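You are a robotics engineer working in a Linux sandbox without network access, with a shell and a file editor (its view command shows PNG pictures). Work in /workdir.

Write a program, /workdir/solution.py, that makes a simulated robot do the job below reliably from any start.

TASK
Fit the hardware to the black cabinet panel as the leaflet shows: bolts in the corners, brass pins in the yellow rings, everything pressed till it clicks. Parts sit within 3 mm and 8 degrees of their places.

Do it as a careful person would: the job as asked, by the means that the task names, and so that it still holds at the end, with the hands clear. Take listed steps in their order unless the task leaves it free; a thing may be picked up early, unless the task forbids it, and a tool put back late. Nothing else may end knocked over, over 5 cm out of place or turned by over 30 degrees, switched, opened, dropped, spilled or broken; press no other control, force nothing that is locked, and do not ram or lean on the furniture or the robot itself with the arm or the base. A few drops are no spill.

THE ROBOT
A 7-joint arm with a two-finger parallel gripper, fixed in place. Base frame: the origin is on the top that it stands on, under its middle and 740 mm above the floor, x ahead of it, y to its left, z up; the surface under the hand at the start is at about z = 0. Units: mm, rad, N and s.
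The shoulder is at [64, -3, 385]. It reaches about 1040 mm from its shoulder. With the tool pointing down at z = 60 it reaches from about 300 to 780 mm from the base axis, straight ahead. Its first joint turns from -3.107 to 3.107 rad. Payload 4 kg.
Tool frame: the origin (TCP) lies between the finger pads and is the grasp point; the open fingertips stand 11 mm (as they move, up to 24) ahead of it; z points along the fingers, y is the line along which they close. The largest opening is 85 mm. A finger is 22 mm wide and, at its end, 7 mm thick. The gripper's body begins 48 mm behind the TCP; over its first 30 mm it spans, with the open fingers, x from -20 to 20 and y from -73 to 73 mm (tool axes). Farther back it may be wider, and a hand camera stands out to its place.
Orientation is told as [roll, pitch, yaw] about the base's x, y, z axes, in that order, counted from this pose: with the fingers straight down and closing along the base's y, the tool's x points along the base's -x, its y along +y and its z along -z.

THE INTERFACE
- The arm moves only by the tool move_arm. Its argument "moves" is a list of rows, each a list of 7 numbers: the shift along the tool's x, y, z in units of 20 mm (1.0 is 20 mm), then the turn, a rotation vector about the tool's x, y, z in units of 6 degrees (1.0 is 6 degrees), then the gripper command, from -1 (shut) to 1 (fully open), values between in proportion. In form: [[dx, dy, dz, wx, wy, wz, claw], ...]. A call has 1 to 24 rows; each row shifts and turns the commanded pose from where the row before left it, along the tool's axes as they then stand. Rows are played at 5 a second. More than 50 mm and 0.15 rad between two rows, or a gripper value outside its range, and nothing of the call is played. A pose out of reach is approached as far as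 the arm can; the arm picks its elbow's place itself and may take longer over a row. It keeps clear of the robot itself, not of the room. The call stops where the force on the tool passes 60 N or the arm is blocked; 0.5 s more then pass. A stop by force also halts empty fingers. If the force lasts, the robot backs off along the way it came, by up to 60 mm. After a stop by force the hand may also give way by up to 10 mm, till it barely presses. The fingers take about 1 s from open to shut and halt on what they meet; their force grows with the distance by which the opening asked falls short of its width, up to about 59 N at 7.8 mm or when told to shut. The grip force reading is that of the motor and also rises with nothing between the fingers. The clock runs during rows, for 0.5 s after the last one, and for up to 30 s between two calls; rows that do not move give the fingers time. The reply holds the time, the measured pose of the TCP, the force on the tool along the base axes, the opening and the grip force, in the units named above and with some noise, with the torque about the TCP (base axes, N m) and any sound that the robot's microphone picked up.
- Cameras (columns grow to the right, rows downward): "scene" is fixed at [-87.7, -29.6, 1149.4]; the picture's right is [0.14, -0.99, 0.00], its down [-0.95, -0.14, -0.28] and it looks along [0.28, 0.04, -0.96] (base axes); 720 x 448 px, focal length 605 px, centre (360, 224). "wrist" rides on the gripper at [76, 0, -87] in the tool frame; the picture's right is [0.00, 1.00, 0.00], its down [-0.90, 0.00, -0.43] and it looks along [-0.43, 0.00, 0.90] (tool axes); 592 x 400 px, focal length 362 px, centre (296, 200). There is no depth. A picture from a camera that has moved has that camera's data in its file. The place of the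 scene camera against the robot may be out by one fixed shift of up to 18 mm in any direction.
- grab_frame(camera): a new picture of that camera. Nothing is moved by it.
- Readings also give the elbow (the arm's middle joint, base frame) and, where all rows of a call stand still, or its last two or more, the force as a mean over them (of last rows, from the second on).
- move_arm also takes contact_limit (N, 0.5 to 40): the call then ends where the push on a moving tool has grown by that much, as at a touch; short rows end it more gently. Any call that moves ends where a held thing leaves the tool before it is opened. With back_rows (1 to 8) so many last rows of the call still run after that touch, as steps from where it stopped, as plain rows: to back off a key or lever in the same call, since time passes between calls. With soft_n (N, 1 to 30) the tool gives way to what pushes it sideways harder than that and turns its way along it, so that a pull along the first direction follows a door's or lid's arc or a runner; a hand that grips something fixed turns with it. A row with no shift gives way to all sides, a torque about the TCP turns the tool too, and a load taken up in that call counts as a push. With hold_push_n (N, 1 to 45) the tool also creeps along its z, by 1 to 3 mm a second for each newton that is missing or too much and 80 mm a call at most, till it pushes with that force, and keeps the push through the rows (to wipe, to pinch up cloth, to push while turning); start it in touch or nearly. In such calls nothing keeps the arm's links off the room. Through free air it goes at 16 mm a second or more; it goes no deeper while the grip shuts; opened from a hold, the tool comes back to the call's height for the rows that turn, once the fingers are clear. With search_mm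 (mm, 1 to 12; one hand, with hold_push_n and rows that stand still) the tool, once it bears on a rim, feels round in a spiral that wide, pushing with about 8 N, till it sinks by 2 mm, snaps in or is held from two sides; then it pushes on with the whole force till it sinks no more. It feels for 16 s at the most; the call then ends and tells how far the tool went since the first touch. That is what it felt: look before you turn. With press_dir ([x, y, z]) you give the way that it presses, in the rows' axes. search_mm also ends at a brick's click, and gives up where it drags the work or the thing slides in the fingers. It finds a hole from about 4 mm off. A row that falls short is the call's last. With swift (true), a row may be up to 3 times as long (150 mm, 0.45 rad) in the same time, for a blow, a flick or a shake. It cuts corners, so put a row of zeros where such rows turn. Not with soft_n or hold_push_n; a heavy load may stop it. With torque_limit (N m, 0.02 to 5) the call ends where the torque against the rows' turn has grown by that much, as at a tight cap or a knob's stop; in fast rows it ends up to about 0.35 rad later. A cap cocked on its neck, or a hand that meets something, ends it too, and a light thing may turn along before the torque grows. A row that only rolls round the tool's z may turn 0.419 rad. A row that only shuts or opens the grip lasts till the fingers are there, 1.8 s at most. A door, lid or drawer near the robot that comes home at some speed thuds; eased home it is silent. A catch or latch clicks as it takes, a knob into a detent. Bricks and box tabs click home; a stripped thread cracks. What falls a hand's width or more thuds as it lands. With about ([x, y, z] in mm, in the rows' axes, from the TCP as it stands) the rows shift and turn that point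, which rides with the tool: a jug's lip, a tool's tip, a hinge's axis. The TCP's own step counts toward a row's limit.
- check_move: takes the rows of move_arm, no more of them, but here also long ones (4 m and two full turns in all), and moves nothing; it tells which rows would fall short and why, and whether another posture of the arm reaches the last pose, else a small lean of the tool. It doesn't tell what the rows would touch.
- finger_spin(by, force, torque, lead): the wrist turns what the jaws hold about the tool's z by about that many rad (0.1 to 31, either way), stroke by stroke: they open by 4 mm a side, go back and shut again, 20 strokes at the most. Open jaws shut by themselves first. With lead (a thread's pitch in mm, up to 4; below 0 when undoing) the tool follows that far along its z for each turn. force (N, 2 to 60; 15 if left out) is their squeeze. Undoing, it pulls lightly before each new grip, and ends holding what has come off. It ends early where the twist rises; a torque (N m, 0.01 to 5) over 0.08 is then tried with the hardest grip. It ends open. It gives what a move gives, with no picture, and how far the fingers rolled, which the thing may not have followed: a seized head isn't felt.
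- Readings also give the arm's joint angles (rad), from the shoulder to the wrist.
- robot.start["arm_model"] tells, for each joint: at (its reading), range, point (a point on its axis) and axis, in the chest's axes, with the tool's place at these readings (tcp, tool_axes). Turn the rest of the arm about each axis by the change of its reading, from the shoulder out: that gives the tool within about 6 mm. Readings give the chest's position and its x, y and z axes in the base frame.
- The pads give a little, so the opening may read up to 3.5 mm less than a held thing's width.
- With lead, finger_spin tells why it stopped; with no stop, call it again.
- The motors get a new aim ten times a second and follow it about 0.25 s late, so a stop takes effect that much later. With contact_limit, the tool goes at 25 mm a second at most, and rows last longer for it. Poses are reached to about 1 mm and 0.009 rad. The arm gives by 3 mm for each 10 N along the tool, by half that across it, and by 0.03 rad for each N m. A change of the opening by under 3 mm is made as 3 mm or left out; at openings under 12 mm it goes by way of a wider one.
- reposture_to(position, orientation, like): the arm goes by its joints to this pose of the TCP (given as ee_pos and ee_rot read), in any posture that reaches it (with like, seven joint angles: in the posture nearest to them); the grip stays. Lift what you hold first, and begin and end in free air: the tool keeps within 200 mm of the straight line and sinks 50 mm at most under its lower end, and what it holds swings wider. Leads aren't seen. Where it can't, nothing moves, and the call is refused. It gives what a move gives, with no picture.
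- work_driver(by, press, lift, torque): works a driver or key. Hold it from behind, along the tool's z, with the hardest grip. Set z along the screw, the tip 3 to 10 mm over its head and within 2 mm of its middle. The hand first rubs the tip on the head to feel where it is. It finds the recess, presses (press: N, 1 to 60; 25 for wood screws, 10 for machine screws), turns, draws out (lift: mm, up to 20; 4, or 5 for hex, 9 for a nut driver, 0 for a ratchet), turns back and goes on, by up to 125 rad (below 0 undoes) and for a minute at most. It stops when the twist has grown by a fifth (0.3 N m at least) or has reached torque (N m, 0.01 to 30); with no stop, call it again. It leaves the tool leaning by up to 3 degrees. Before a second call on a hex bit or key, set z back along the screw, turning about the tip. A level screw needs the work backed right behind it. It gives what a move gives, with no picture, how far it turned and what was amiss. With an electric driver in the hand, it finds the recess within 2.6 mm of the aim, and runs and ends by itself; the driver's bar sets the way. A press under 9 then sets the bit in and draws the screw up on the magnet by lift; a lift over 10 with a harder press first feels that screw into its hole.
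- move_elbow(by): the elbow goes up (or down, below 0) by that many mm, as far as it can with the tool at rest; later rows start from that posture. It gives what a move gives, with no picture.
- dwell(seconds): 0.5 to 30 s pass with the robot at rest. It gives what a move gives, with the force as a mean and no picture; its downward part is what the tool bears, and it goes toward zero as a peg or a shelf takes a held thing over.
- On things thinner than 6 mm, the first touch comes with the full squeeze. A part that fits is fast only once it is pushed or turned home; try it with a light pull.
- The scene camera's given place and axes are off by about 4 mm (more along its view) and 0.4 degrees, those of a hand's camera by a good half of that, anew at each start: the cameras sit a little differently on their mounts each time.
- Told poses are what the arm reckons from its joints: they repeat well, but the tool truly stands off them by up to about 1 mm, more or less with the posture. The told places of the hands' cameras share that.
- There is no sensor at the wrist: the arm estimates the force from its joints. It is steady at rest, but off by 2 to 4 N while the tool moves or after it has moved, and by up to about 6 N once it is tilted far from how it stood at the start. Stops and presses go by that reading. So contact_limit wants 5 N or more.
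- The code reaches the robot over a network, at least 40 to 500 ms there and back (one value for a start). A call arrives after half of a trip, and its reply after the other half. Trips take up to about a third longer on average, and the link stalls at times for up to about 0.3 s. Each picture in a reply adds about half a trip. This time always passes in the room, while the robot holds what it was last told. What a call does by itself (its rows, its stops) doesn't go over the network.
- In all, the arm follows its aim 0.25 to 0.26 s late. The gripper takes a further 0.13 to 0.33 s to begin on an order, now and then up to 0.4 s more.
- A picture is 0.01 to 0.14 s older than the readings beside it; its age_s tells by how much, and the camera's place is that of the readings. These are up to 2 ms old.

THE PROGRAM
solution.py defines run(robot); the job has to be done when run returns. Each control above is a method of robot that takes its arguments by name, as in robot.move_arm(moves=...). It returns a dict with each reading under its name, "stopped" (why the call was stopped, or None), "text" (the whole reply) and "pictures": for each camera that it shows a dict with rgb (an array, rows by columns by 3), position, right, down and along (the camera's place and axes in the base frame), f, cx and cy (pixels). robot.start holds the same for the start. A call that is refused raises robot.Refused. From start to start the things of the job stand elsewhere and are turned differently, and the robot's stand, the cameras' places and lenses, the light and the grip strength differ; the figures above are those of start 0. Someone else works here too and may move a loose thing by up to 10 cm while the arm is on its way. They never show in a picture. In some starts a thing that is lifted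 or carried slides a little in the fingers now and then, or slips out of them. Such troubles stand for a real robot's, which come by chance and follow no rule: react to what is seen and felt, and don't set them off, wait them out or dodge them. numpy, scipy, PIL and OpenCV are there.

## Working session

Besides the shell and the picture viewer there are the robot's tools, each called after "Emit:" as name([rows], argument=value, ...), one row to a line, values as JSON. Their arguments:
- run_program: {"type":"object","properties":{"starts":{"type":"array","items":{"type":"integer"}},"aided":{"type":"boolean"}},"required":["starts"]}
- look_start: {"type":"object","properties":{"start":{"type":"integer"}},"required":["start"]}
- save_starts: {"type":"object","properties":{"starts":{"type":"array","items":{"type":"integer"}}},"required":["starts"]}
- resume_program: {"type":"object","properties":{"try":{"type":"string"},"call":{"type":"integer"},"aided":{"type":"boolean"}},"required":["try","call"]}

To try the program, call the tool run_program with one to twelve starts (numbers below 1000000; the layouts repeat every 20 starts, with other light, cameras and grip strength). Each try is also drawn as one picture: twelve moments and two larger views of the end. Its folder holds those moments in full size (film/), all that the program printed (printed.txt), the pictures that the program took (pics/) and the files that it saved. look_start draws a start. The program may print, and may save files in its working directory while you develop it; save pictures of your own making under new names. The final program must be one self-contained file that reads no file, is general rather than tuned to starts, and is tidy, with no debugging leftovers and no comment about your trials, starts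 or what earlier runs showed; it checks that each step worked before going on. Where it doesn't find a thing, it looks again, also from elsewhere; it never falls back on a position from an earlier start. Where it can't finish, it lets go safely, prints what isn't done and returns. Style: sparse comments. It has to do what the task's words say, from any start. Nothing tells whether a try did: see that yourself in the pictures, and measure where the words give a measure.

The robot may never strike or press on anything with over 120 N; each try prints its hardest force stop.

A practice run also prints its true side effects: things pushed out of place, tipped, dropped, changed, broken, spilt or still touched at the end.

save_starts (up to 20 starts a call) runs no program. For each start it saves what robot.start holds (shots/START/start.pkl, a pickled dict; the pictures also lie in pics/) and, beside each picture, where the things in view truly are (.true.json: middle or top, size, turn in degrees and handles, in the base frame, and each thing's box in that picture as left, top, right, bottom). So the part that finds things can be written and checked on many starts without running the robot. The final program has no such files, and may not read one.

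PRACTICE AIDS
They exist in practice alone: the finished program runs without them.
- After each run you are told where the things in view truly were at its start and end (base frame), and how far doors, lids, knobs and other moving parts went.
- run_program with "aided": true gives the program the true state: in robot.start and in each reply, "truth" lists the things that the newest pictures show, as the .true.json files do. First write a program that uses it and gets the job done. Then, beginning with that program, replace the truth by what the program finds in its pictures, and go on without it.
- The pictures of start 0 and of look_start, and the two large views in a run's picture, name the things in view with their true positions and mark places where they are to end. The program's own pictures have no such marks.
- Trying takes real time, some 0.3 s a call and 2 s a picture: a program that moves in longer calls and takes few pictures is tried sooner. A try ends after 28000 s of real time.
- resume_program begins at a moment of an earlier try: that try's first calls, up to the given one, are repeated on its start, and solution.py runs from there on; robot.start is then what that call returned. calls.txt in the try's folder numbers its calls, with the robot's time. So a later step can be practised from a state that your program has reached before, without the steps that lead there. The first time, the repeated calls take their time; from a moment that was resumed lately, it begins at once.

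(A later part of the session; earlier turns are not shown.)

```bash
cd /workdir; cat src/l_work.py src/m_job.py; cat dev/common.py dev/lg.sh dev/edit.py
```

```text
# ---------------------------------------------------------------- handling

# How far over its seat a part is when it first can touch, and when it has surely gone in.
DEPTHS = {"dowel": (12, 9.7), "bolt": (10, 7.5), "pin": (9, 6.8), "clip": (9, 6.5), "plate": (10, 7.5), "hinge": (7, 6),
          "hinge cover": (4.5, 5), "hanger": (10, 7.5), "hanger cover": (17.5, 5)}
# Where a part is tried after each look at it: away from the camera, which judges that way worst, and across.
POKES = [[(0, 0), (1.4, 0), (-1.4, 0)], [(0, 0), (0, 1.2), (0, -1.2), (2.8, 0), (-2.8, 0)],
         [(0, 0), (1.4, 1.2), (-1.4, -1.2), (1.4, -1.2), (-1.4, 1.2)]]


def slack(view, point):
    """How far the holes near a point show off their places; the arm's reckoning is out by that much."""
    found, places = find_holes(view, 2)
    weight = 1 / (1 + (np.linalg.norm(HOLE_TOPS[found] - point, axis=1) / 50) ** 4)
    return weight @ (view.on_level(places, PANEL) - HOLE_TOPS[found]) / (weight.sum() + 0.2)


def pose_in_hand(shape, guess, view, tool):
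    """The pose of a held part, which may have slid or swung between the pads."""
    pads = tool @ pose(EZ * (tip_reach(view.gap) - 5))
    trust = stiffness((1.0, 0.15, 1.0), (0.004, 0.03, 0.004), tool[:3, :3])
    near = fit(shape, guess, [view], trust, (), 2.5)
    fits = [fit(shape, pads @ pose((x, 0, z), turn(EY * pitch)) @ inv(pads) @ guess, [view], trust / 2, (), 2.5)
            for x, z, pitch in itertools.product((0, 4, -4), (0, 4, -4, 8), (0, 0.15, -0.15, 0.35, -0.35))]

    def merit(T):
        shift, angle = apart(T, near)
        return support(shape, T, [view]) * (1 - min(0.25, shift / 10 + angle) - 0.08 * (T is not near))

    return max([near] + fits, key=merit)


class Hand:
    """Takes parts, sets them down, puts them in and presses on them."""

    def __init__(self, bench):
        self.bench, self.arm = bench, bench.arm
        self.part = self.held = None
        self.failed = []

    def planner(self, part):
        return Planner(self.arm.kin, self.bench.obstacles(part), self.failed)

    @property
    def load(self):
        return placed(self.held, self.part.kind.shape.boxes)

    def pick(self, part, grasp):
        arm, shape = self.arm, part.kind.shape
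        self.failed.append(grasp.tool)
        arm.opening = grasp.opening
        arm.travel(shifted(grasp.tool, grasp.entry), self.bench.obstacles())
        view, screens = arm.look(), nearby(FURNITURE, part.middle, 100)
        T = fit(shape, grasp.T, [view], stiffness((1.2, 1.2, 0.4), (0.01, 0.01, 0.04)), screens, 2.0)
        seen = support(shape, T, [view], screens)
        log('pick',part.kind.name,'w %.0f/%.0f lean %.0f cost %.1f'%(grasp.width,grasp.opening,lean_of(grasp.tool),grasp.cost),'seen %.2f of %.2f'%(seen,part.score),'moved',carry(T,shape.middle)-carry(grasp.T,shape.middle),'%.1f deg'%(apart(T,grasp.T)[1]/DEG),view.name)
        keep(view,[(shape,grasp.T),(shape,T)],carry(T,shape.middle))
        if seen < 0.25 or apart(T, grasp.T)[0] > 3:
            raise Trouble("the part has moved")
        tool = T @ inv(grasp.T) @ grasp.tool
        going = arm.line(shifted(tool, grasp.entry * 0.3), contact_limit=14) and arm.glide(tool, contact_limit=14)
        if going and apart(arm.T, tool)[0] > 1.5:
            arm.glide(tool, contact_limit=14)
        if apart(arm.T, tool)[0] > (2.2 if part.kind.round else 3.2):
            sh(arm,'met')
            arm.line(shifted(arm.T, grasp.entry))
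            raise Trouble("the fingers met something")
        ray = carry(T, shape.middle) - view.eye
        rise = self.feel_floor(tool) if part.kind.round else 0.0
        offset = (arm.T[:3, 3] - tool[:3, 3] - rise * ray / min(ray[2], -0.6 * np.linalg.norm(ray))) @ tool[:3, :3]
        if not arm.take(grasp.width):
            sh(arm,'empty')
            arm.line(shifted(arm.T, grasp.entry))
            raise Trouble("the fingers did not find the part")
        sh(arm,'gripped')
        self.part, self.held = part, shifted(inv(grasp.G), -offset * (1, 0, 1))
        if not arm.line(shifted(arm.aim, EZ * 25), 9):
            raise Trouble("the part did not come up")
        self.failed.pop()

    def feel_floor(self, tool):
        """Touches a floor that the fingertips are just over; gives how much higher it is than reckoned."""
        arm, fingers = self.arm, finger_boxes(self.arm.opening)
        bottom = lowest(tool, fingers)
        floor = min((TABLE, BOARD, RACK, PANEL), key=lambda level: abs(level - bottom))
        if clearance(placed(shifted(tool, -EZ * 2), fingers), FURNITURE) > 0 or bottom - floor > 2:
            return 0.0
        idle = arm.force[2]
        self.push(tool[2, 3] + floor - bottom - 2, 6, (tool, idle), 1.2)
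        rise = lowest(arm.T, fingers) - floor if arm.force[2] - idle > 5 else 0.0
        log('  floor rise %.1f F %.1f lag %.1f'%(lowest(arm.T, fingers) - floor,arm.force[2]-idle,arm.T[2,3]-arm.aim[2,3]))
        arm.line(shifted(arm.aim, EZ * (arm.T[2, 3] - arm.aim[2, 3])))
        return float(np.clip(rise, -1.5, 1.5))

    def look_in_hand(self):
        """Corrects how the part sits in the fingers; gives the view."""
        arm, view = self.arm, self.arm.look()
        guess=arm.T@self.held; shape=self.part.kind.shape
        T = pose_in_hand(self.part.kind.shape, arm.T @ self.held, view, arm.T)
        log('inhand','%.2f>%.2f'%(support(shape,guess,[view]),support(shape,T,[view])),(T[:3,3]-guess[:3,3])@arm.T[:3,:3],turn_of(T[:3,:3]@guess[:3,:3].T)@arm.T[:3,:3]/DEG,'truth',truth_off(view,self.part.kind,T),view.name)
        keep(view,[(shape,guess),(shape,T)],carry(T,shape.middle))
        self.held = inv(arm.T) @ T
        return view

    def let_go(self):
        arm, part = self.arm, self.part
        arm.holding, self.part = None, None
        part.T = arm.T @ self.held
        arm.line(arm.T)
        arm.release()
        way = self.planner(part).way_out(arm.T, arm.opening)
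        arm.line(shifted(arm.aim, EZ * 30 if way is None else way))

    def put_down(self, rest):
        arm = self.arm
        arm.travel(shifted(rest, EZ * 20) @ inv(self.held), self.bench.obstacles(self.part), self.load)
        self.look_in_hand()
        tool = rest @ inv(self.held)
        if np.isinf(self.planner(self.part).pose_cost(shifted(tool, EZ * 3), arm.gap + 7)):
            tool = arm.T
        bottom = min(lowest(tool, hand_boxes(arm.gap + 7)), carry(tool @ self.held, self.part.kind.shape.corners)[:, 2].min())
        if arm.line(shifted(tool, EZ * (PANEL + 4 - bottom)), contact_limit=12):
            self.push(tool[2, 3] + PANEL - 0.5 - bottom, 5, (arm.T, arm.force[2]))
        self.let_go()

    def set_down_here(self):
        """Lowers the held part till it touches, and lets go."""
        arm = self.arm
        drop = lowest(arm.T, np.concatenate([hand_boxes(arm.gap), self.load])) - ground(arm.T[:3, 3])
        arm.line(shifted(arm.T, -EZ * max(drop, 0.1)), 10, contact_limit=7)
        self.let_go()

    def shove(self, part, tool, shift):
        arm = self.arm
        arm.opening = 0.0
        arm.travel(shifted(tool, EZ * 30), self.bench.obstacles())
        arm.grip(0)
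        if arm.line(shifted(tool, EZ * 8), contact_limit=10) and arm.glide(tool, contact_limit=10):
            arm.line(shifted(arm.aim, shift), 10, contact_limit=12)
            part.T = shifted(part.T, (arm.T[:3, 3] - tool[:3, 3]) * (1, 1, 0))
            arm.line(shifted(arm.T, -2 * unit(shift)))
        sh(arm,'shoved')
        arm.line(shifted(arm.T, EZ * 30))

    def push(self, floor, force, free, step=2.5):
        """Presses straight down till a click, a force or a height of the tool; free is a reading just before it touched."""
        arm, (start, idle), clicks = self.arm, free, self.arm.clicks
        while arm.clicks == clicks and arm.T[2, 3] > floor + 0.4 and arm.force[2] - idle < force:
            drift = 0.7 * (start[:3, 3] - arm.T[:3, 3]) * (1, 1, 0)
            down = np.clip(min((force - arm.force[2] + idle) / 3, arm.T[2, 3] - floor), 1, step)
            going = arm.line(shifted(arm.aim, drift - EZ * down))
            log('    push h %.1f'%(arm.T[2,3]-floor),'aim %.1f'%(arm.aim[2,3]-floor),'F',np.round(arm.force-idle*EZ),'xy',(arm.T-start)[:2,3],'gap',arm.gap)
            if not going or arm.aim[2, 3] < floor - force / 2:
                break

    def hover(self, place):
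        """Brings the held part just over its place; gives the tool's pose with the part seated."""
        arm, kind, planner = self.arm, self.part.kind, self.planner(self.part)
        touch, entered = DEPTHS[kind.name]
        over, seat = EZ * (touch + 14), None
        for _ in range(4):
            for short in (None, entered - 1.2):
                if seat is None or np.isinf(planner.seat_cost(seat @ inv(self.held), arm.gap, entered - 1.2)):
                    cost, seat = planner.seat(kind, place, inv(self.held), arm.gap, short)
                    seat = seat if np.isfinite(cost) else None
            if seat is None:
                break
            tool = shifted(seat, over) @ inv(self.held)
            shift, angle = apart(arm.T, tool)
            if shift > 25 or angle > 0.3:
                detour = planner.way_round(tool, np.concatenate([hand_boxes(arm.gap), self.load]))
                arm.travel(shifted(tool, detour), planner.obstacles, self.load)
            if apart(arm.aim, tool)[0] > 0.1 and not arm.line(tool, contact_limit=14):
                break
            off = slack(self.look_in_hand(), place[:3, 3])
            log('slack',off)
            shift, angle = apart(tool @ self.held, shifted(seat, over))
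            if shift < 3 and angle < 0.08 and np.isfinite(planner.seat_cost(seat @ inv(self.held), arm.gap, entered - 1.2)):
                return shifted(seat, off) @ inv(self.held)
        raise Trouble("the part sits badly in the fingers")

    def poke(self, tool):
        """Lowers the held part toward a pose of the tool and, if it goes in, pushes it on; true if it went in."""
        arm, kind, clicks = self.arm, self.part.kind, self.arm.clicks
        touch, entered = DEPTHS[kind.name]
        for height in (7, 4, 2):
            arm.glide(shifted(tool, EZ * (touch + height)))
        short = max(0, PANEL + 0.5 - lowest(tool, finger_boxes(arm.gap)))
        log('poke short %.1f'%short,'lean %.0f'%lean_of(tool),arm.T[:3,3]-tool[:3,3],'%.3f'%apart(arm.T,tool)[1],np.round(arm.force))
        idle = arm.force[2]
        self.push(tool[2, 3] + max(short - 0.5, entered - 1.5), 11, (tool, idle), 1.5)
        if arm.clicks > clicks:
            return True
        if arm.T[2, 3] > tool[2, 3] + entered:
            log('blocked at %.1f'%(arm.T[2,3]-tool[2,3]))
            arm.line(shifted(arm.T, EZ * 4))
            return False
        aslant = kind.round and abs(self.held[2, 2]) < np.cos(25 * DEG)
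        self.push(tool[2, 3] + short - 0.5, 13 if aslant else 36, (arm.T, idle), 1.5)
        log('entered to %.1f'%(arm.T[2,3]-tool[2,3]))
        return True

    def insert(self, place):
        """Puts the held part into its place and lets go of it; true if it clicked."""
        arm, clicks = self.arm, self.arm.clicks
        for pokes in POKES:
            tool = self.hover(place)
            axes = turn(EZ * heading(place[:3, 3] - (tool @ CAMERA)[:3, 3]))
            if any(self.poke(shifted(tool, axes[:, :2] @ poke)) for poke in pokes):
                self.let_go()
                return arm.clicks > clicks
            arm.line(shifted(arm.aim, EZ * 10))
            if self.part.kind.name == "hanger cover":
                self.held = self.held @ flat(0, 0, 0, np.pi)
        raise Trouble("the part does not go in")

    def press(self, part, place):
        """Presses the part home with the tips of the shut fingers; true at a click."""
        arm, planner = self.arm, self.planner(part)
        top = carry(place, EZ * part.kind.shape.corners[:, 2].max())
        leans = np.array([0, 6, -6, 12, -12, 18, -18, 27, -27, 36]) * DEG
        options = []
        for yaw, lean in itertools.product(np.arange(24) * np.pi / 12, leans):
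            R = tool_axes(yaw, lean)
            tool = pose(top - R @ (-10.5 * np.sign(lean), 0, tip_reach(0)), R)
            cost = abs(lean) * 6 + planner.pose_cost(tool, 0) + arm.kin.strain(shifted(tool, EZ * 40))
            if np.isfinite(cost):
                options.append((cost + 0.1 * np.abs(arm.kin.solve(tool) - arm.q).max(), tool))
        if not options:
            raise Trouble("the part can't be pressed")
        tool = cheapest(options, 1)[0][1]
        arm.opening = 0.0
        height = max((part.middle - carry(place, part.kind.shape.middle))[2], 2) + 4
        arm.travel(shifted(tool, EZ * (height + 20)), self.bench.obstacles())
        arm.grip(0)
        for over in (6, 0):
            arm.glide(shifted(tool, EZ * (height + over)))
        log('press lean %.0f'%lean_of(tool),arm.T[:3,3]-tool[:3,3])
        clicks = arm.clicks
        self.push(tool[2, 3] - 1.5, 56, (arm.T, arm.force[2]))
        arm.line(shifted(tool, EZ * 35))
        return arm.clicks > clicks

    def recover(self):
        """Leaves the hand empty and clear after a mishap."""
        arm = self.arm
        if arm.holding:
            rest = self.planner(self.part).parking(self.part.kind, (arm.T @ self.held)[:3, :3], inv(self.held), arm.gap)
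            with contextlib.suppress(Trouble):
                if rest is not None:
                    self.put_down(rest)
        for _ in range(3):
            with contextlib.suppress(Trouble):
                if arm.holding:
                    self.set_down_here()
        if self.part:
            self.part.T = arm.T @ self.held
            self.bench.strike_off(self.part)
            self.part = None
            arm.release()
        arm.line(arm.raised(arm.T, hand_boxes(arm.gap), 80), contact_limit=20)


# ---------------------------------------------------------------- the job

RESTS_ON = {"hinge": "plate", "hinge cover": "hinge", "hanger cover": "hanger"}


def on_panel(part):
    return (np.abs(part.middle[:2]) < (200, 130)).all()


class Job:
    """Works through the leaflet's steps; done holds the fitted parts by their kind's name and their place's number."""

    def __init__(self, arm, done):
        self.arm, self.done = arm, done
        self.bench = Bench(arm)
        self.hand = Hand(self.bench)

    def plan(self, part, place):
        """The cost, the grasp, and the pose to lay the part down in first, if any."""
        planner = self.hand.planner(part)
        cost, grasp = planner.direct(part.kind, part.T, place)
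        staged = planner.staged(part.kind, part.T, place) if cost > 4.5 else (np.inf, None, None)
        log('plan',part.kind.name,part.middle,'%.1f %.1f'%(cost,staged[0]))
        return staged if staged[0] + (2.0 if on_panel(part) else 0.3) < cost else (cost, grasp, None)

    def choose(self, kind, place):
        """The loose part that is easiest to fit; one that is on the panel already comes first."""
        bench = self.bench
        if bench.last_seen is not None or not bench.loose(kind):
            bench.find_missing()
        loose = bench.loose(kind)
        loose = [part for part in loose if kind.stands(part.T, [place])] or list(filter(on_panel, loose)) or loose
        if len(loose) < 2:
            return next(iter(loose), None)
        return min(loose, key=lambda part: self.plan(part, place)[0])

    def is_in(self, part, place, views):
        bench, middle = self.bench, carry(place, part.kind.shape.middle)
        return (bench.stands_at(part, place, views)
                or bench.stands_at(part, place, bench.close_views(middle, 150 + part.kind.shape.radius)))

    def clear_away(self, part, place):
        """Takes other loose parts that lie about the place to the middle of the panel."""
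        room = placed(place, part.kind.shape.boxes)
        for other in list(self.bench.parts):
            if other is not part and not other.fitted and on_panel(other) and clearance(other.boxes, room) < 22:
                if self.bench.locate(other):
                    grasp, rest = self.hand.planner(other).tumbled(other.kind, other.T)
                    if grasp:
                        self.hand.pick(other, grasp)
                        self.hand.put_down(rest)

    def advance(self, part, place):
        """Takes a part one step toward its place; true once it has clicked in there."""
        hand, kind = self.hand, part.kind
        self.clear_away(part, place)
        if not self.bench.locate(part):
            raise Trouble("the part is not where it was")
        _, grasp, rest = self.plan(part, place)
        if grasp is None and not kind.round:
            grasp, rest = hand.planner(part).tumbled(kind, part.T)
        misses = sum(np.linalg.norm(tool[:3, 3] - part.middle) < 45 for tool in hand.failed)
        if (grasp is None or misses > 2) and not kind.stands(part.T, kind.homes + kind.places):
            shove = hand.planner(part).shove(kind, part.T)
            if shove:
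                hand.failed.clear()
                hand.shove(part, *shove)
                return False
        if grasp is None:
            if kind.stands(part.T, [place]):
                return hand.press(part, place)
            raise Trouble("there is no way to take the part")
        hand.pick(part, grasp)
        if rest is not None:
            hand.put_down(rest)
            return False
        clicked = hand.insert(place)
        is_in = self.is_in(part, place, [self.arm.look()])
        return clicked or (is_in and hand.press(part, place))

    def install(self, kind, place):
        """The part that has clicked into the place, or None if none would."""
        part = None
        for attempt in range(1, 22):
            try:
                if attempt % 8 == 0:
                    self.bench.start_afresh([part] if part else [])
                if part not in self.bench.loose(kind):
                    part = self.choose(kind, place)
                if part is None:
                    return None
                if self.advance(part, place):
                    part.T, part.fitted = place @ flat(0, 0, 0, heading((inv(place) @ part.T)[:, 0])), True
                    return part
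            except Trouble as trouble:
                print(f"{kind.name}: {trouble}")
                log('TROUBLE',trouble)
                self.hand.recover()
        return None

    def steps(self):
        return [(kind, n, place) for kind in KINDS for n, place in enumerate(kind.places)]

    def fit_all(self):
        for kind, n, place in self.steps():
            if (kind.name, n) not in self.done and (kind.name not in RESTS_ON or (RESTS_ON[kind.name], n) in self.done):
                log('=====',kind.name,place[:2,3],self.arm.reply['time'])
                self.hand.failed.clear()
                part = self.install(kind, place)
                if part:
                    self.done[kind.name, n] = part

    def check_all(self):
        """Looks the uppermost parts over: one that stands proud is pressed again, one that is gone is loose again."""
        log('===== check',self.arm.reply['time'])
        views = self.bench.survey([(-140, -70), (-140, 60), (0, 60), (140, 60), (140, -70), (0, -70)], 220)
        covered = [(RESTS_ON.get(name), n) for name, n in self.done]
        for kind, n, place in self.steps():
            part = self.done.get((kind.name, n))
            if part and (kind.name, n) not in covered:
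                if not self.is_in(part, place, best_views(views, part.middle)):
                    part.fitted = False
                    del self.done[kind.name, n]
                elif (part.middle - carry(place, kind.shape.middle))[2] > 2.5:
                    self.hand.press(part, place)

    def work(self):
        try:
            self.fit_all()
            self.check_all()
            self.fit_all()
        finally:
            self.hand.recover()


def run(robot):
    arm, done = Arm(robot), {}
    try:
        Job(arm, done).work()
        arm.opening = 85.0
        arm.line(arm.raised(arm.T, hand_boxes(85), 150))
    except Exception as error:
        log(__import__('traceback').format_exc())
        print(f"Stopped: {error}")
    left = [f"{kind.name} {n + 1}" for kind in KINDS for n in range(len(kind.homes)) if (kind.name, n) not in done]
    print("Not done: " + ", ".join(left) if left else "All parts are fitted.")


import pickle,time,os
np.set_printoptions(suppress=True,precision=1,linewidth=160,floatmode='fixed')
def extra(o):
    return [l for l in o['text'].split('\n') if l.split(':')[0] not in ('mean force','time','ee_pos','ee_rot','force','ft_torque','finger_gap','grip_force','joint angles','elbow','chest position','chest axes',"joints allow a turn about the tool's z of",'stops so far')]
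LOG=open('log.txt','w')
def log(*a): print(*a,file=LOG,flush=True)
def sh(a,tag):
    o=a.reply
    log(tag,o['time'],np.round(a.T[:3,3],1),'err',np.round(a.T[:3,3]-a.aim[:3,3],1),round(apart(a.T,a.aim)[1],3),'F',np.round(a.force,1),'gap',o['finger_gap'],o['grip_force'],o['stopped'] or '',extra(o) or '')
COUNT=[0]; TAG=['c']
def _look(a):
    o=a.robot.grab_frame(camera='wrist'); o.update(T=a.T,gap=a.gap,q=a.q,frame=a.frame,mount=a.mount)
    name=f'{TAG[0]}{COUNT[0]:03d}'; COUNT[0]+=1
    pickle.dump(o,open(f'{name}.pkl','wb'))
    v=View(o['pictures']['wrist'],a.gap).settle(a.frame,a.mount); v.name=name; v.truth=o.get('truth'); v.frame=a.frame; return v
Arm.look=_look
def keep(view,items,centre):
    pickle.dump(([(next(n for n,x in SHAPES.items() if x is s),T) for s,T in items],centre),open(view.name+'.ov','wb'))
_read=Arm.read
def _r(a,reply):
    _read(a,reply)
    if 'text' in reply and COUNT[0] and extra(reply): log('   !',reply['time'],np.round(a.T[:3,3],1),np.round(a.force),[e[:150] for e in extra(reply)])
    return reply
Arm.read=_r
_rep=Arm.reposture
def _p(a,T):
    log('   reposture',np.round(a.q,1),a.kin.solve(T)); _rep(a,T)
Arm.reposture=_p
NAMES={'wooden dowel':'dowel','connecting bolt':'bolt','brass shelf pin':'pin','back panel clip':'clip','cross plate':'plate','door hinge':'hinge','hinge cover':'hinge cover','wall hanger':'hanger','hanger cover':'hanger cover'}
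def truth_near(view,kind,point):
    T=[(carry(inv(view.frame),t['centre']),t['tilt'],t['yaw']-heading(view.frame[:,0])/DEG) for t in view.truth or [] if NAMES.get(t['name'])==kind.name]
    return min(T,key=lambda t:np.linalg.norm(t[0]-point),default=None)
_loc=Bench.locate
def _l(b,part):
    m,s,n=part.middle,part.score,COUNT[0]; r=_loc(b,part)
    log('locate',part.kind.name,m,'%.2f'%s,'->',r,part.middle,'%.2f'%part.score,'tilt %.0f'%(np.arccos(part.T[2,2])/DEG),'views',n,COUNT[0]-1); return r
Bench.locate=_l
def lean_of(T): return np.arccos(np.clip(-T[2,2],-1,1))/DEG*(1 if T[2,0]>-0.01 else -1)
def truth_off(view,kind,place):
    p=carry(place,kind.shape.middle); t=truth_near(view,kind,p)
    return t and '%s tilt %d yaw %d'%(t[0]-p,t[1],t[2])
#!/bin/sh
# lg.sh RUNGLOB FROM-PATTERN N [width]
f=$(ls -d /workdir/runs/$1 | tail -1)/log.txt
grep -v '    push\|^slack\|^gripped\|reposture' $f | sed -n "/$2/,\$p" | head -$3 | sed 's/  */ /g' | cut -c1-${4:-150}
def sub(f,a,b,n=1):
    s=open('/workdir/src/'+f).read(); assert s.count(a)>=1,(f,a); open('/workdir/src/'+f,'w').write(s.replace(a,b) if n==0 else s.replace(a,b,n))
def cut(f,a,b,new):
    s=open('/workdir/src/'+f).read(); i=s.index(a); j=s.index(b,i) if b else len(s); open('/workdir/src/'+f,'w').write(s[:i]+new+s[j:])
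```

```bash
cd /workdir; ls runs; for s in 261 265 266 270 275 278; do echo == $s; cat runs/023_start$s/printed.txt | tr '\n' ';' | cut -c1-900; echo; done; cat dev/ov.py dev/lib.py dev/t_search.py dev/data.py dev/both.sh; du -sh runs; df -h /workdir | tail -1
```

```text
002_start1
003_start2
004_start0
005_start0
006_start0
007_start0
008_start0
009_start0
010_start0
011_start0
012_start0
013_start0
014_start0
015_start1
015_start2
016_start100
016_start103
016_start104
016_start105
016_start106
016_start107
016_start108
016_start109
016_start110
017_start123
017_start135
018_start200
018_start201
018_start202
018_start203
018_start204
018_start205
018_start206
018_start207
018_start208
018_start209
019_start210
019_start211
019_start212
019_start213
019_start214
019_start215
019_start216
019_start217
019_start218
019_start219
020_start220
020_start225
021_start227
022_start240
022_start241
022_start243
022_start244
023_start261
023_start262
023_start265
023_start266
023_start269
023_start270
023_start275
023_start278
== 261
dowel: the part has slipped out;All parts are fitted.;

== 265
All parts are fitted.;

== 266
plate: the fingers did not find the part;All parts are fitted.;

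== 270
dowel: there is no free way;All parts are fitted.;

== 275
dowel: the arm did not arrive;dowel: the part has moved;plate: the fingers did not find the part;plate: the fingers did not find the part;plate: the fingers did not find the part;plate: the fingers did not find the part;plate: the fingers did not find the part;plate: the fingers did not find the part;plate: the fingers did not find the part;hanger: the part has shifted in the fingers;All parts are fitted.;

== 278
pin: the part has slipped out;clip: the fingers did not find the part;plate: the part has slipped out;plate: the part has slipped out;plate: the part has slipped out;plate: the arm did not arrive;All parts are fitted.;

from lib import *
# usage: ov.py RUN cols scale half name...
d=glob.glob('/workdir/runs/'+sys.argv[1])[-1]; cols,sc,half=int(sys.argv[2]),float(sys.argv[3]),int(sys.argv[4]); I=[];N=[]
for n in sys.argv[5:]:
    v=view_of(f'{d}/{n.rstrip("-")}.pkl')
    if os.path.exists(f'{d}/{n.rstrip("-")}.ov') and half:
        items,c=pickle.load(open(f'{d}/{n.rstrip("-")}.ov','rb')); I.append(overlay(v,[] if n.endswith('-') else [(SHAPES[s],T) for s,T in items],c,half,sc))
    else: I.append(cv2.resize(bright(v.rgb),None,fx=2*half*sc/400 if half else sc,fy=2*half*sc/400 if half else sc,interpolation=cv2.INTER_AREA))
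    N.append(n)
sheet(I,cols,'/tmp/a.png',N)
import glob,sys,os,pickle,time
sys.path.insert(0,'/workdir/dev')
from pk import *
for _f in sorted(glob.glob('/workdir/src/[a-z]_*.py')): exec(compile(open(_f).read(),_f,'exec'))
np.set_printoptions(suppress=True,precision=2,linewidth=160)
def view_of(f):
    p=load(f); v=View(p,p['o'].get('gap',85));
    if "frame" in p["o"]: v.settle(p["o"]["frame"],p["o"]["mount"])
    v.o=p['o']; v.name=os.path.basename(f)[:-4]; return v
def show(img,out='/tmp/a.png',sc=1):
    img=np.clip(img,0,255).astype(np.uint8)
    if sc!=1: img=cv2.resize(img,None,fx=sc,fy=sc,interpolation=cv2.INTER_CUBIC)
    Image.fromarray(img).save(out)
def overlay(v,items,centre,half=60,sc=3,boxes=(),dots=True):
    c=np.round(v.project(centre)).astype(int); M=np.array([[sc,0,-(c[0]-half)*sc+(sc-1)/2],[0,sc,-(c[1]-half)*sc+(sc-1)/2]],float)
    im=cv2.warpAffine(v.rgb,M,(int(2*half*sc),int(2*half*sc)),flags=cv2.INTER_CUBIC)
    im=bright(np.clip(im,0,255)).copy(); cols=[(255,0,0),(0,0,255),(255,0,255),(0,200,0)]
    for k,(shape,T) in enumerate(items):
        _,p,uv,n,w=shape.edges(T,v,box_planes(boxes) if len(boxes) else None)
        for q in uv@M[:,:2].T+M[:,2]: cv2.circle(im,tuple(np.round(q*8).astype(int).tolist()),6,cols[k%4],-1,cv2.LINE_AA,3)
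    return im
PIN.places=[flat(0,y,PANEL) for y in (-93,66)]
from data import *
TR=pickle.load(open('/workdir/dev/truth.pkl','rb'))
def load_run(d):
    d=glob.glob('/workdir/runs/01[89]_start'+d)[0]
    V,_,P=survey(d); V0=[view_of(f) for f in sorted(glob.glob(d+'/c[0-9]*.pkl'))]
    V0=[v.settle(P,V[0].o['mount']) for v in V0]; cast=colour_cast(V0); leaf=find_leaflet(V0)
    return d,[v.ignore(leaf).ignore(placed(inv(P),ROBOT_STAND)) for v in V],TR[d],cast,P,leaf
if __name__=='__main__':
  for d in sys.argv[1:]:
    d,V,T,cast,P,leaf=load_run(d); t=time.time(); line=d[-3:]
    F=discover(V,cast,(-560,-280),(540,230),{k:len(k.places) for k in KINDS},[])
    pickle.dump([(p.kind.name,p.T,p.score) for p in F]+[('P',P,0),('leaf',leaf,0)],open(d+'/found.pk','wb'))
    for kind in KINDS:
        tr=[x for x in T if x[0]==kind.name]; out=[]; G=[p for p in F if p.kind is kind]
        for x in tr:
            r=[p for p in G if np.linalg.norm((p.middle-x[1])[:2])<7]
            if r:
                p=r[0]; G.remove(p); e=np.linalg.norm(p.middle-x[1]); ti=np.arccos(p.T[2,2])/DEG; dt=min(abs(ti-x[3]),abs(180-ti-x[3]) if kind.name=='dowel' else 99)
                if (p.score<0.5 and x[3]>0) or e>3.3 or dt>5: out.append('%.2f'%p.score+(' e%.1f'%e if e>3.3 else '')+(' t%.0f/%d'%(ti,x[3]) if dt>5 or x[3] else '')+',')
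            else: out.append('MISS%s'%x[1].round())
        out+=['F%.2f%s'%(p.score,p.middle.round()) for p in G]
        if out: line+=' | '+kind.name+' '+' '.join(out)
    print(line,'%.0fs'%(time.time()-t),flush=True)
from lib import *
NAMES={'wooden dowel':'dowel','connecting bolt':'bolt','brass shelf pin':'pin','back panel clip':'clip','cross plate':'plate','door hinge':'hinge','hinge cover':'hinge cover','wall hanger':'hanger','hanger cover':'hanger cover'}
def survey(d):
    V=[view_of(f) for f in sorted(glob.glob(d+'/s[0-9]*.pkl'))]
    if 'frame' in V[0].o: P=V[0].o['frame']
    else:
        P,M,_=pickle.load(open('/tmp/cal.pkl','rb'))[d]; V=[v.settle(P,M) for v in V]
    T=[]
    for v in V:
        for o in v.o.get('truth',[]):
            if o['name'] in NAMES:
                p=carry(inv(P),o['centre'])
                if not any(np.linalg.norm(p-t[1])<1.5 for t in T): T.append((NAMES[o['name']],p,o['yaw']-heading(P[:,0])/DEG,o['tilt']))
    return V,T,P
export OMP_NUM_THREADS=1; (python3 $1 200 201 202 203 204 205 206 207 208 209 > /tmp/o1 2>&1 &  python3 $1 210 211 212 213 214 215 216 217 218 219 > /tmp/o2 2>&1; wait); cat /tmp/o1 /tmp/o2
4.0G	runs
/dev/vda        252G  5.4G   76G   7% /
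```

View /workdir/start0/pics/000_scene.png

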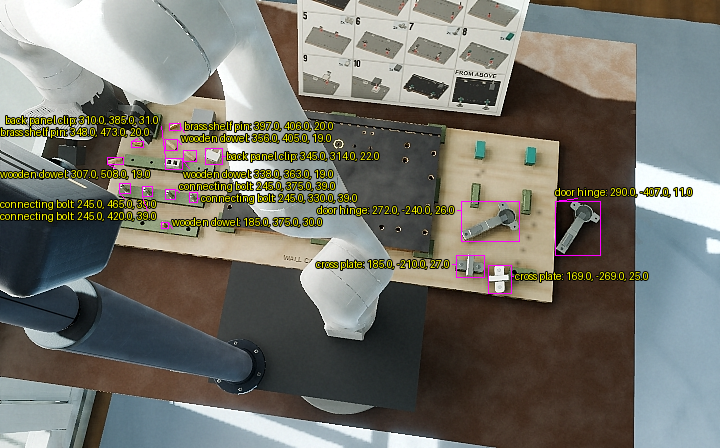

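```bash
cd /workdir; dev/lg.sh 023_start275 '===== plate' 110 190
```

```text
===== plate [-122.0 -93.0] 1446.0
plan plate [ 410.4 -194.2 17.3] 2.7 inf
plan plate [ 445.1 -136.3 17.7] 2.3 inf
locate plate [ 445.1 -136.3 17.7] 0.57 -> True [ 445.4 -136.4 17.6] 0.58 tilt 46 views 132 133
plan plate [ 445.4 -136.4 17.6] 2.3 inf
pick plate w 12/21 lean 46 cost 2.2 seen 0.72 of 0.58 moved [ 0.5 -0.0 0.1] 0.0 deg c134
empty 1483.0 [ 464.4 -149.2 39.6] err [ 0.5 -0.5 1.3] 0.006 F [2.1 2.6 0.4] gap 20.9 0.1 
TROUBLE the fingers did not find the part
locate plate [ 445.4 -136.4 17.6] 0.58 -> True [ 445.4 -132.4 17.2] 0.50 tilt 46 views 135 136
plan plate [ 445.4 -132.4 17.2] 2.4 inf
pick plate w 12/21 lean -46 cost 2.2 seen 0.68 of 0.50 moved [ 0.3 -0.2 0.4] 0.4 deg c137
 ! 1515.9 [ 463.3 -145.0 38.6] [3.0 1.0 3.0] ['stopped in row 1: the held thing left the tool; the commanded pose is now the measured one']
empty 1517.5 [ 463.2 -145.0 38.6] err [-0.1 -0.0 0.0] 0.0 F [1.0 0.9 1.7] gap 20.9 0.1 
TROUBLE the fingers did not find the part
locate plate [ 445.4 -132.4 17.2] 0.50 -> True [ 444.6 -125.8 17.7] 0.61 tilt 50 views 138 139
plan plate [ 444.6 -125.8 17.7] 2.4 inf
pick plate w 12/21 lean 50 cost 2.2 seen 0.73 of 0.61 moved [ 0.6 -0.2 0.1] 0.2 deg c140
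empty 1555.3 [ 465.7 -136.6 37.4] err [-0.1 -0.1 0.2] 0.004 F [3.1 1.2 1.2] gap 20.9 0.1 
TROUBLE the fingers did not find the part
locate plate [ 444.6 -125.8 17.7] 0.61 -> True [ 443.3 -120.7 17.5] 0.47 tilt 55 views 141 142
plan plate [ 443.3 -120.7 17.5] 2.5 inf
pick plate w 12/21 lean 55 cost 2.3 seen 0.74 of 0.47 moved [0.2 0.1 0.2] 0.2 deg c143
 ! 1629.0 [ 468.2 -127.9 36.6] [5.0 2.0 2.0] ['stopped in row 1: the held thing left the tool; the commanded pose is now the measured one']
empty 1630.6 [ 468.2 -127.9 36.6] err [0.0 0.0 0.0] 0.0 F [3.7 1.9 0.8] gap 20.9 0.1 
TROUBLE the fingers did not find the part
locate plate [ 443.3 -120.7 17.5] 0.47 -> True [ 442.5 -117.0 17.5] 0.53 tilt 56 views 144 145
plan plate [ 442.5 -117.0 17.5] 2.5 inf
pick plate w 12/21 lean 56 cost 2.3 seen 0.75 of 0.53 moved [ 0.6 -0.2 0.1] 0.3 deg c146
empty 1684.1 [ 469.0 -123.7 36.5] err [ 2.0 -0.4 2.3] 0.002 F [2.7 1.5 2.0] gap 20.9 0.0 
TROUBLE the fingers did not find the part
locate plate [ 442.5 -117.0 17.5] 0.53 -> True [ 442.5 -115.3 17.3] 0.49 tilt 56 views 147 148
plan plate [ 442.5 -115.3 17.3] 2.8 inf
pick plate w 12/21 lean 47 cost 2.6 seen 0.75 of 0.49 moved [0.4 0.0 0.3] 0.3 deg c149
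inhand 0.42>0.59 [-0.3 0.5 -0.3] [ 0.2 -0.8 0.1] truth [ 0.4 0.7 -1.9] tilt 1 yaw 180 c150
poke short 0.0 lean -9 [-0.8 0.0 11.5] 0.005 [ 2.0 -1.0 0.0]
 ! 1776.5 [-122.5 -91.8 64.4] [ 9.0 -2.0 27.0] ['heard: snap']
entered to 1.3
stands plate 0.73 [-0.3 0.7 2.2] tilt 0.7 truth [-0.2 0.5 -0.3] tilt 0 yaw 180 c151
===== plate [122.0 -93.0] 1780.0
locate plate [ 410.4 -194.2 17.3] 0.57 -> True [ 411.6 -194.9 17.4] 0.55 tilt 56 views 152 153
plan plate [ 411.6 -194.9 17.4] inf 4.4
pick plate w 12/21 lean 56 cost 2.9 seen 0.71 of 0.55 moved [ 0.4 -0.4 0.1] 0.2 deg c154
 ! 1819.0 [ 411.8 -220.6 33.9] [-2.0 1.0 1.0] ['stopped in row 1: the held thing left the tool; the commanded pose is now the measured one']
empty 1820.4 [ 411.8 -220.5 33.8] err [-0.0 0.1 -0.1] 0.0 F [-1.6 1.5 0.3] gap 20.9 0.0 
TROUBLE the fingers did not find the part
locate plate [ 411.6 -194.9 17.4] 0.55 -> True [ 412.6 -190.9 17.4] 0.63 tilt 51 views 155 156
plan plate [ 412.6 -190.9 17.4] inf 4.4
pick plate w 12/21 lean 51 cost 2.8 seen 0.71 of 0.63 moved [ 0.2 -0.1 0.1] 0.1 deg c157
empty 1875.3 [ 417.0 -215.6 38.3] err [ 0.5 -1.5 2.3] 0.001 F [-1.0 1.6 -0.9] gap 20.9 0.1 
TROUBLE the fingers did not find the part
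locate plate [ 412.6 -190.9 17.4] 0.63 -> True [ 413.9 -189.5 17.6] 0.58 tilt 50 views 158 159
plan plate [ 413.9 -189.5 17.6] 4.2 inf
pick plate w 12/21 lean 35 cost 3.3 seen 0.74 of 0.58 moved [ 0.5 -0.6 0.2] 0.1 deg c160
inhand 0.46>0.59 [ 0.0 0.2 -1.1] [ 0.0 -0.4 -0.2] truth [ 0.6 -0.4 -2.2] tilt 0 yaw 180 c161
poke short 0.0 lean -20 [ 0.5 0.2 11.8] 0.007 [ 3.0 -2.0 1.0]
 ! 1965.7 [121.5 -90.3 65.1] [ 2.0 4.0 21.0] ['heard: snap']
entered to 1.7
stands plate 0.70 [-0.2 2.0 2.7] tilt 0.4 truth [-0.2 1.0 -0.3] tilt 0 yaw 180 c162
===== hinge [-122.0 -93.0] 1969.2
plan hinge [380.3 -28.4 27.9] 1.5 inf
plan hinge [280.0 -28.6 28.2] 1.5 inf
locate hinge [380.3 -28.4 27.9] 0.65 -> True [380.0 -28.2 28.1] 0.66 tilt 0 views 163 164
plan hinge [380.0 -28.2 28.1] 1.5 inf
pick hinge w 18/27 lean 0 cost 1.3 seen 0.69 of 0.66 moved [-0.1 -0.1 0.2] 0.3 deg c165
inhand 0.53>0.68 [ 0.3 -0.2 0.2] [-0.1 -0.3 -0.0] truth [ 0.3 1.3 -0.8] tilt 0 yaw 0 c166
poke short 0.0 lean 0 [ 0.6 -0.5 8.5] 0.003 [ 1.0 -0.0 1.0]
 ! 2023.0 [-122.2 -94.1 65.5] [ 4.0 -2.0 32.0] ['heard: snap']
entered to 0.4
stands hinge 0.65 [-0.2 -1.0 0.3] tilt 0.7 truth [-0.1 0.6 0.2] tilt 0 yaw 0 c167
===== hinge [122.0 -93.0] 2026.3
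locate hinge [280.0 -28.6 28.2] 0.61 -> True [279.8 -28.4 28.4] 0.63 tilt 0 views 168 169
plan hinge [279.8 -28.4 28.4] 2.0 inf
pick hinge w 18/27 lean -20 cost 1.9 seen 0.65 of 0.63 moved [ 0.4 -0.5 -0.1] 0.2 deg c170
inhand 0.51>0.60 [-0.3 0.2 1.2] [ 0.0 -0.4 0.1] truth [ 0.6 1.6 -0.1] tilt 0 yaw 0 c171
poke short 0.0 lean -20 [ 0.7 -0.3 9.0] 0.004 [2.0 1.0 2.0]
 ! 2086.6 [121.6 -88.8 67.8] [ 4.0 -2.0 35.0] ['heard: snap']
entered to -0.1
stands hinge 0.65 [-0.0 -0.4 0.3] tilt 0.5 truth [-0.1 1.1 0.2] tilt 0 yaw 0 c172
===== hinge cover [-122.0 -93.0] 2089.9
plan hinge cover [379.9 94.1 31.6] 1.7 inf
plan hinge cover [279.9 93.9 31.9] 1.7 inf
locate hinge cover [279.9 93.9 31.9] 0.59 -> True [279.8 93.9 31.9] 0.63 tilt 3 views 173 174
plan hinge cover [279.8 93.9 31.9] 1.7 inf
pick hinge cover w 17/26 lean 3 cost 1.6 seen 0.66 of 0.63 moved [-0.2 0.1 -0.1] 0.3 deg c175
inhand 0.47>0.75 [0.2 0.4 0.3] [ 0.0 -0.4 0.0] truth [ 0.3 -0.2 0.4] tilt 1 yaw 180 c176
poke short 0.0 lean 0 [ 1.1 -0.7 6.3] 0.002 [ 1.0 -1.0 0.0]
 ! 2133.3 [-122.4 -91.8 79.8] [ 4.0 1.0 14.0] ['heard: snap']
entered to 0.6
stands hinge cover 0.82 [-0.8 -0.7 1.6] tilt 0.3 truth [-0.2 0.5 0.5] tilt 0 yaw 180 c177
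===== hinge cover [122.0 -93.0] 2136.9
locate hinge cover [379.9 94.1 31.6] 0.65 -> True [379.6 94.1 31.6] 0.65 tilt 1 views 178 179
plan hinge cover [379.6 94.1 31.6] 2.6 inf
pick hinge cover w 17/26 lean -21 cost 2.4 seen 0.75 of 0.65 moved [ 0.7 -0.5 -0.0] 0.5 deg c180
inhand 0.57>0.70 [ 0.2 -0.1 -0.6] [ 0.0 0.9 -0.0] truth None c181
poke short 0.0 lean -21 [0.6 0.1 6.5] 0.003 [ 3.0 -1.0 1.0]
 ! 2202.0 [121.6 -87.7 82.2] [ 3.0 -0.0 26.0] ['heard: snap']
entered to 3.0
stands hinge cover 0.76 [0.3 0.3 1.5] tilt 0.3 truth None c182
===== hanger [135.0 66.0] 2205.8
locate hanger [-406.0 187.6 18.1] 0.70 -> True [-406.0 188.0 18.2] 0.71 tilt 90 views 183 184
plan hanger [-406.0 188.0 18.2] inf 3.1
pick hanger w 52/61 lean -20 cost 3.7 seen 0.79 of 0.71 moved [-0.1 -0.2 0.6] 0.7 deg c185
 ! 2245.4 [ 89.5 29.0 315.2] [1.0 3.0 0.0] ['out of reach, approached as far as the arm can: row 10 (row 10: joint 4 at its end (1 is at the shoulder); short by 21.0 mm and 0.0 rad)']
inhand 0.10>0.75 [ 1.7 -0.5 1.1] [0.1 0.3 0.3] truth None c186
locate hanger [ 70.6 -15.5 49.0] 0.71 -> True [ 71.0 -15.8 47.6] 0.71 tilt 0 views 187 188
plan hanger [ 71.0 -15.8 47.6] 1.6 inf
pick hanger w 52/61 lean 0 cost 1.4 seen 0.77 of 0.71 moved [0.1 0.4 0.3] 0.6 deg c189
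 ! 2312.7 [ 86.5 12.1 130.4] [ 1.0 -1.0 0.0] ['stopped in row 4: the held thing left the tool; the commanded pose is now the measured one']
TROUBLE the part has shifted in the fingers
found [('hanger', [51, -36, 47], np.float64(0.78))]
```

```bash
cd /workdir; dev/lg.sh 023_start278 '===== clip' 120 190
```

```text
===== clip [-110.0 98.0] 1184.3
plan clip [-314.9 -20.8 30.9] 1.3 inf
plan clip [-261.8 10.8 22.1] inf 7.3
locate clip [-314.9 -20.8 30.9] 0.75 -> True [-315.2 -19.9 31.4] 0.68 tilt 1 views 106 107
plan clip [-315.2 -19.9 31.4] 1.3 inf
pick clip w 14/23 lean 1 cost 1.2 seen 0.74 of 0.68 moved [-0.1 -0.3 -0.1] 0.2 deg c108
inhand 0.18>0.56 [0.3 0.5 0.9] [ 0.2 -0.9 0.1] truth [ 1.0 -0.1 -0.6] tilt 1 yaw 180 c109
poke short 0.0 lean 1 [-0.3 -0.2 10.5] 0.001 [-0.0 1.0 0.0]
blocked at 8.6
poke short 0.0 lean 1 [ 0.1 -0.2 11.0] 0.002 [ 0.0 1.0 -0.0]
blocked at 9.4
poke short 0.0 lean 1 [ 0.9 0.7 11.4] 0.002 [-1.0 1.0 -0.0]
entered to 1.1
stands clip 0.75 [0.1 0.5 2.3] tilt 0.9 truth [0.4 1.3 1.3] tilt 0 yaw 180 c110
press lean 0 [-0.2 0.3 6.7]
 ! 1295.5 [-110.5 98.0 72.8] [ 3.0 -6.0 34.0] ['heard: snap']
===== clip [55.0 98.0] 1296.9
locate clip [-261.8 10.8 22.1] 0.73 -> True [-262.1 11.5 23.4] 0.65 tilt 90 views 111 112
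plan clip [-262.1 11.5 23.4] inf 3.7
pick clip w 28/37 lean 50 cost 7.4 seen 0.75 of 0.65 moved [ 0.6 0.8 -0.1] 0.3 deg c113
 ! 1317.3 [-245.9 6.0 52.3] [2.0 1.0 1.0] ['stopped in row 1: the held thing left the tool; the commanded pose is now the measured one']
empty 1319.1 [-245.8 6.1 52.2] err [ 0.1 0.1 -0.1] 0.004 F [1.0 0.8 1.0] gap 36.8 0.0 
TROUBLE the fingers did not find the part
locate clip [-262.1 11.5 23.4] 0.65 -> True [-264.5 14.6 22.2] 0.72 tilt 90 views 114 115
plan clip [-264.5 14.6 22.2] inf 4.0
pick clip w 28/33 lean 50 cost 8.5 seen 0.75 of 0.72 moved [ 0.3 0.5 -0.0] 0.4 deg c116
inhand 0.33>0.39 [-1.2 0.1 0.3] [ 0.0 0.5 -0.0] truth [-0.1 0.6 -0.8] tilt 10 yaw 30 c117
locate clip [-70.9 -14.8 46.8] 0.72 -> True [-60.4 -35.7 40.8] 0.72 tilt 89 views 118 119
plan clip [-60.4 -35.7 40.8] inf 4.8
pick clip w 25/34 lean -31 cost 3.8 seen 0.78 of 0.72 moved [ 0.1 -0.3 -0.1] 0.6 deg c120
inhand 0.44>0.63 [-0.3 -0.2 1.1] [ 0.0 0.4 -0.2] truth [-0.4 -0.7 0.1] tilt 91 yaw 61 c121
locate clip [70.3 19.9 48.2] 0.72 -> True [69.6 18.9 47.1] 0.68 tilt 90 views 122 123
plan clip [69.6 18.9 47.1] 3.2 inf
pick clip w 14/23 lean 60 cost 2.6 seen 0.79 of 0.68 moved [0.1 0.6 0.0] 0.9 deg c124
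inhand 0.34>0.66 [-1.0 -0.2 0.3] [-0.0 0.4 -0.1] truth [-0.2 -0.1 0.2] tilt 0 yaw 0 c125
poke short 0.0 lean -30 [ 0.6 0.8 11.2] 0.007 [-0.0 -0.0 0.0]
 ! 1521.9 [44.5 98.5 61.0] [ 1.0 -2.0 29.0] ['heard: snap']
entered to 0.1
stands clip 0.74 [0.0 0.2 0.1] tilt 1.0 truth [0.4 0.3 0.3] tilt 0 yaw 0 c126
===== plate [-122.0 -93.0] 1525.9
plan plate [ 351.6 -137.8 25.5] 5.3 3.3
plan plate [462.2 -35.5 10.6] 2.2 inf
locate plate [462.2 -35.5 10.6] 0.64 -> True [462.7 -35.4 10.9] 0.54 tilt 31 views 127 128
plan plate [462.7 -35.4 10.9] 2.2 inf
pick plate w 12/21 lean -31 cost 2.0 seen 0.59 of 0.54 moved [-0.3 0.6 0.4] 0.4 deg c129
 ! 1556.6 [379.9 51.8 173.0] [1.0 2.0 1.0] ['heard: thud', 'stopped in row 9: the held thing left the tool; the commanded pose is now the measured one']
TROUBLE the part has slipped out
found [('plate', [382, 24, 26], np.float64(0.57))]
missing []
plan plate [ 351.6 -137.8 25.5] 5.3 3.3
plan plate [381.5 24.4 25.6] 2.2 inf
locate plate [381.5 24.4 25.6] 0.57 -> True [381.6 24.5 25.5] 0.54 tilt 31 views 134 135
plan plate [381.6 24.5 25.5] 2.2 inf
pick plate w 12/21 lean -31 cost 2.1 seen 0.63 of 0.54 moved [-0.5 -0.5 0.4] 0.2 deg c136
 ! 1628.8 [264.0 86.0 172.2] [ 1.0 2.0 -0.0] ['heard: thud', 'stopped in row 7: the held thing left the tool; the commanded pose is now the measured one']
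TROUBLE the part has slipped out
found [('plate', [323, 35, 25], np.float64(0.6))]
missing []
plan plate [ 351.6 -137.8 25.5] 5.3 3.3
plan plate [323.3 35.2 25.4] 2.2 inf
locate plate [323.3 35.2 25.4] 0.60 -> True [323.5 35.4 25.8] 0.62 tilt 31 views 141 142
plan plate [323.5 35.4 25.8] 2.2 inf
pick plate w 12/21 lean -31 cost 2.1 seen 0.65 of 0.62 moved [-0.3 -0.3 0.3] 0.2 deg c143
 ! 1683.9 [208.2 73.5 171.9] [0.0 0.0 1.0] ['heard: thud', 'stopped in row 9: the held thing left the tool; the commanded pose is now the measured one']
TROUBLE the part has slipped out
found [('plate', [171, -27, 43], np.float64(0.44))]
locate plate [171.4 -27.4 43.2] 0.44 -> True [171.3 -27.8 43.6] 0.43 tilt 179 views 148 149
missing []
locate plate [171.3 -27.8 43.6] 0.43 -> True [171.4 -27.9 44.2] 0.46 tilt 180 views 150 151
plan plate [171.4 -27.9 44.2] inf 6.8
pick plate w 12/21 lean 40 cost 5.9 seen 0.60 of 0.46 moved [ 0.1 -0.3 0.1] 0.5 deg c152
inhand 0.30>0.50 [-1.1 -0.1 0.3] [ 0.1 0.6 -0.3] truth [ 0.3 0.4 -0.5] tilt 90 yaw 269 c153
locate plate [-70.3 -15.1 54.0] 0.46 -> True [-69.9 -15.5 53.1] 0.61 tilt 90 views 154 155
plan plate [-69.9 -15.5 53.1] 4.4 inf
pick plate w 12/21 lean 70 cost 3.8 seen 0.71 of 0.61 moved [0.3 1.4 0.1] 0.4 deg c156
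inhand 0.30>0.55 [-0.4 -0.2 -1.2] [ 0.0 -0.1 -0.0] truth [ 0.2 0.3 -1.1] tilt 0 yaw 180 c157
poke short 0.0 lean -20 [-0.1 1.0 11.2] 0.003 [1.0 2.0 0.0]
 ! 1904.7 [-122.4 -91.1 64.0] [ 2.0 3.0 28.0] ['heard: snap']
entered to 1.0
stands plate 0.64 [-0.8 1.4 2.6] tilt 0.3 truth [ 0.4 0.3 -0.3] tilt 0 yaw 180 c158
===== plate [122.0 -93.0] 1908.8
locate plate [ 351.6 -137.8 25.5] 0.64 -> True [ 351.5 -137.8 25.7] 0.64 tilt 31 views 159 160
plan plate [ 351.5 -137.8 25.7] 5.6 4.8
 ! 1931.0 [ 310.8 -121.9 217.7] [ 2.0 -4.0 -1.0] ['out of reach, approached as far as the arm can: row 21 (row 21: joint 4, 7 at its end (1 is at the shoulder); short by 30.0 mm and 0.0 rad)
pick plate w 12/21 lean 52 cost 3.7 seen 0.73 of 0.64 moved [-0.4 -0.1 0.1] 0.2 deg c161
 ! 1961.4 [383.2 -33.5 229.5] [ 1.0 -0.0 -0.0] ['out of reach, approached as far as the arm can: row 5 (row 5: joint 6, 7 at its end (1 is at the shoulder); short by 5.0 mm and 0.017 rad)']
 ! 1965.1 [373.3 -34.3 224.6] [-1.0 -2.0 -1.0] ['out of reach, approached as far as the arm can: row 1 (row 1: joint 6, 7 at its end (1 is at the shoulder); short by 20.0 mm and 0.087 rad)']
 ! 1968.1 [363.2 -34.5 218.3] [ 1.0 -3.0 -2.0] ['out of reach, approached as far as the arm can: row 1 (row 1: joint 6, 7 at its end (1 is at the shoulder); short by 20.0 mm and 0.087 rad)']
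 ! 1971.0 [352.7 -35.5 213.7] [ 1.0 -2.0 -1.0] ['out of reach, approached as far as the arm can: row 1 (row 1: joint 6, 7 at its end (1 is at the shoulder); short by 21.0 mm and 0.087 rad)']
TROUBLE the arm did not arrive
 ! 1974.5 [262.8 39.8 189.7] [ 0.0 -2.0 -1.0] ['out of reach, approached as far as the arm can: row 3 (row 3: joint 6, 7 at its end (1 is at the shoulder); short by 12.0 mm and 0.017 rad)']
 ! 1979.0 [ 95.8 77.5 147.9] [ 2.0 -2.0 -0.0] ['out of reach, approached as far as the arm can: row 5 (row 5: joint 6, 7 at its end (1 is at the shoulder); short by 20.0 mm and 0.017 rad)']
 ! 1983.1 [ 76.9 73.1 162.8] [ 1.0 -1.0 -1.0] ['out of reach, approached as far as the arm can: row 1 (row 1: joint 6, 7 at its end (1 is at the shoulder); short by 20.0 mm and 0.017 rad)']
 ! 1986.3 [ 12.4 61.1 141.7] [ 1.0 -2.0 -1.0] ['out of reach, approached as far as the arm can: row 2 (row 2: joint 6, 7 at its end (1 is at the shoulder); short by 10.0 mm and 0.017 rad)']
 ! 1987.5 [ 12.8 59.2 160.9] [-2.0 -2.0 -2.0] ['out of reach, approached as far as the arm can: row 1 (row 1: joint 6, 7 at its end (1 is at the shoulder); short by 10.0 mm and 0.0 rad)']
 ! 2000.4 [ -8.4 55.3 161.1] [-0.0 -3.0 0.0] ['out of reach, approached as far as the arm can: row 3 (row 3: joint 6, 7 at its end (1 is at the shoulder); short by 13.0 mm and 0.122 rad)']
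locate plate [28.7 59.0 46.6] 0.64 -> True [22.7 57.8 43.6] 0.60 tilt 31 views 162 163
plan plate [22.7 57.8 43.6] 3.8 inf
pick plate w 12/21 lean -51 cost 3.5 seen 0.58 of 0.60 moved [-0.3 -0.6 0.6] 0.3 deg c164
inhand 0.38>0.51 [-0.1 -0.1 -1.1] [-0.1 0.2 -0.2] truth [ 0.4 -0.9 -2.0] tilt 1 yaw 181 c165
poke short 0.0 lean -20 [-0.6 -0.3 12.6] 0.007 [2.0 0.0 0.0]
entered to 1.5
stands plate 0.62 [-0.4 1.1 3.4] tilt 0.3 truth [ 0.4 -0.7 0.7] tilt 0 yaw 180 c166
press lean -18 [ 0.4 -0.2 7.3]
 ! 2094.8 [123.6 -95.9 69.1] [ 5.0 2.0 34.0] ['heard: snap']
===== hinge [-122.0 -93.0] 2096.1
plan hinge [335.3 -22.9 25.8] 1.4 inf
plan hinge [ 394.6 -236.0 10.8] 2.7 inf
locate hinge [335.3 -22.9 25.8] 0.63 -> True [340.5 -21.5 25.9] 0.57 tilt 5 views 167 168
plan hinge [340.5 -21.5 25.9] 1.8 inf
pick hinge w 18/27 lean -5 cost 1.6 seen 0.69 of 0.57 moved [-0.2 0.0 0.3] 0.4 deg c169
inhand 0.48>0.62 [0.6 0.0 0.6] [-0.0 -0.1 -0.0] truth [ 0.6 0.9 -0.9] tilt 1 yaw 0 c170
poke short 0.0 lean 0 [ 0.3 -0.2 8.6] 0.010 [-0.0 -1.0 -1.0]
 ! 2146.2 [-122.6 -95.1 70.6] [ 2.0 -3.0 28.0] ['heard: snap']
entered to 0.0
stands hinge 0.62 [-0.9 -0.4 1.5] tilt 0.3 truth [0.4 0.5 0.2] tilt 0 yaw 0 c171
===== hinge [122.0 -93.0] 2150.2
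locate hinge [ 394.6 -236.0 10.8] 0.63 -> True [ 395.2 -236.5 11.3] 0.57 tilt 5 views 172 173
plan hinge [ 395.2 -236.5 11.3] inf 2.8
pick hinge w 18/27 lean -19 cost 1.7 seen 0.69 of 0.57 moved [0.1 0.6 0.3] 0.1 deg c174
```

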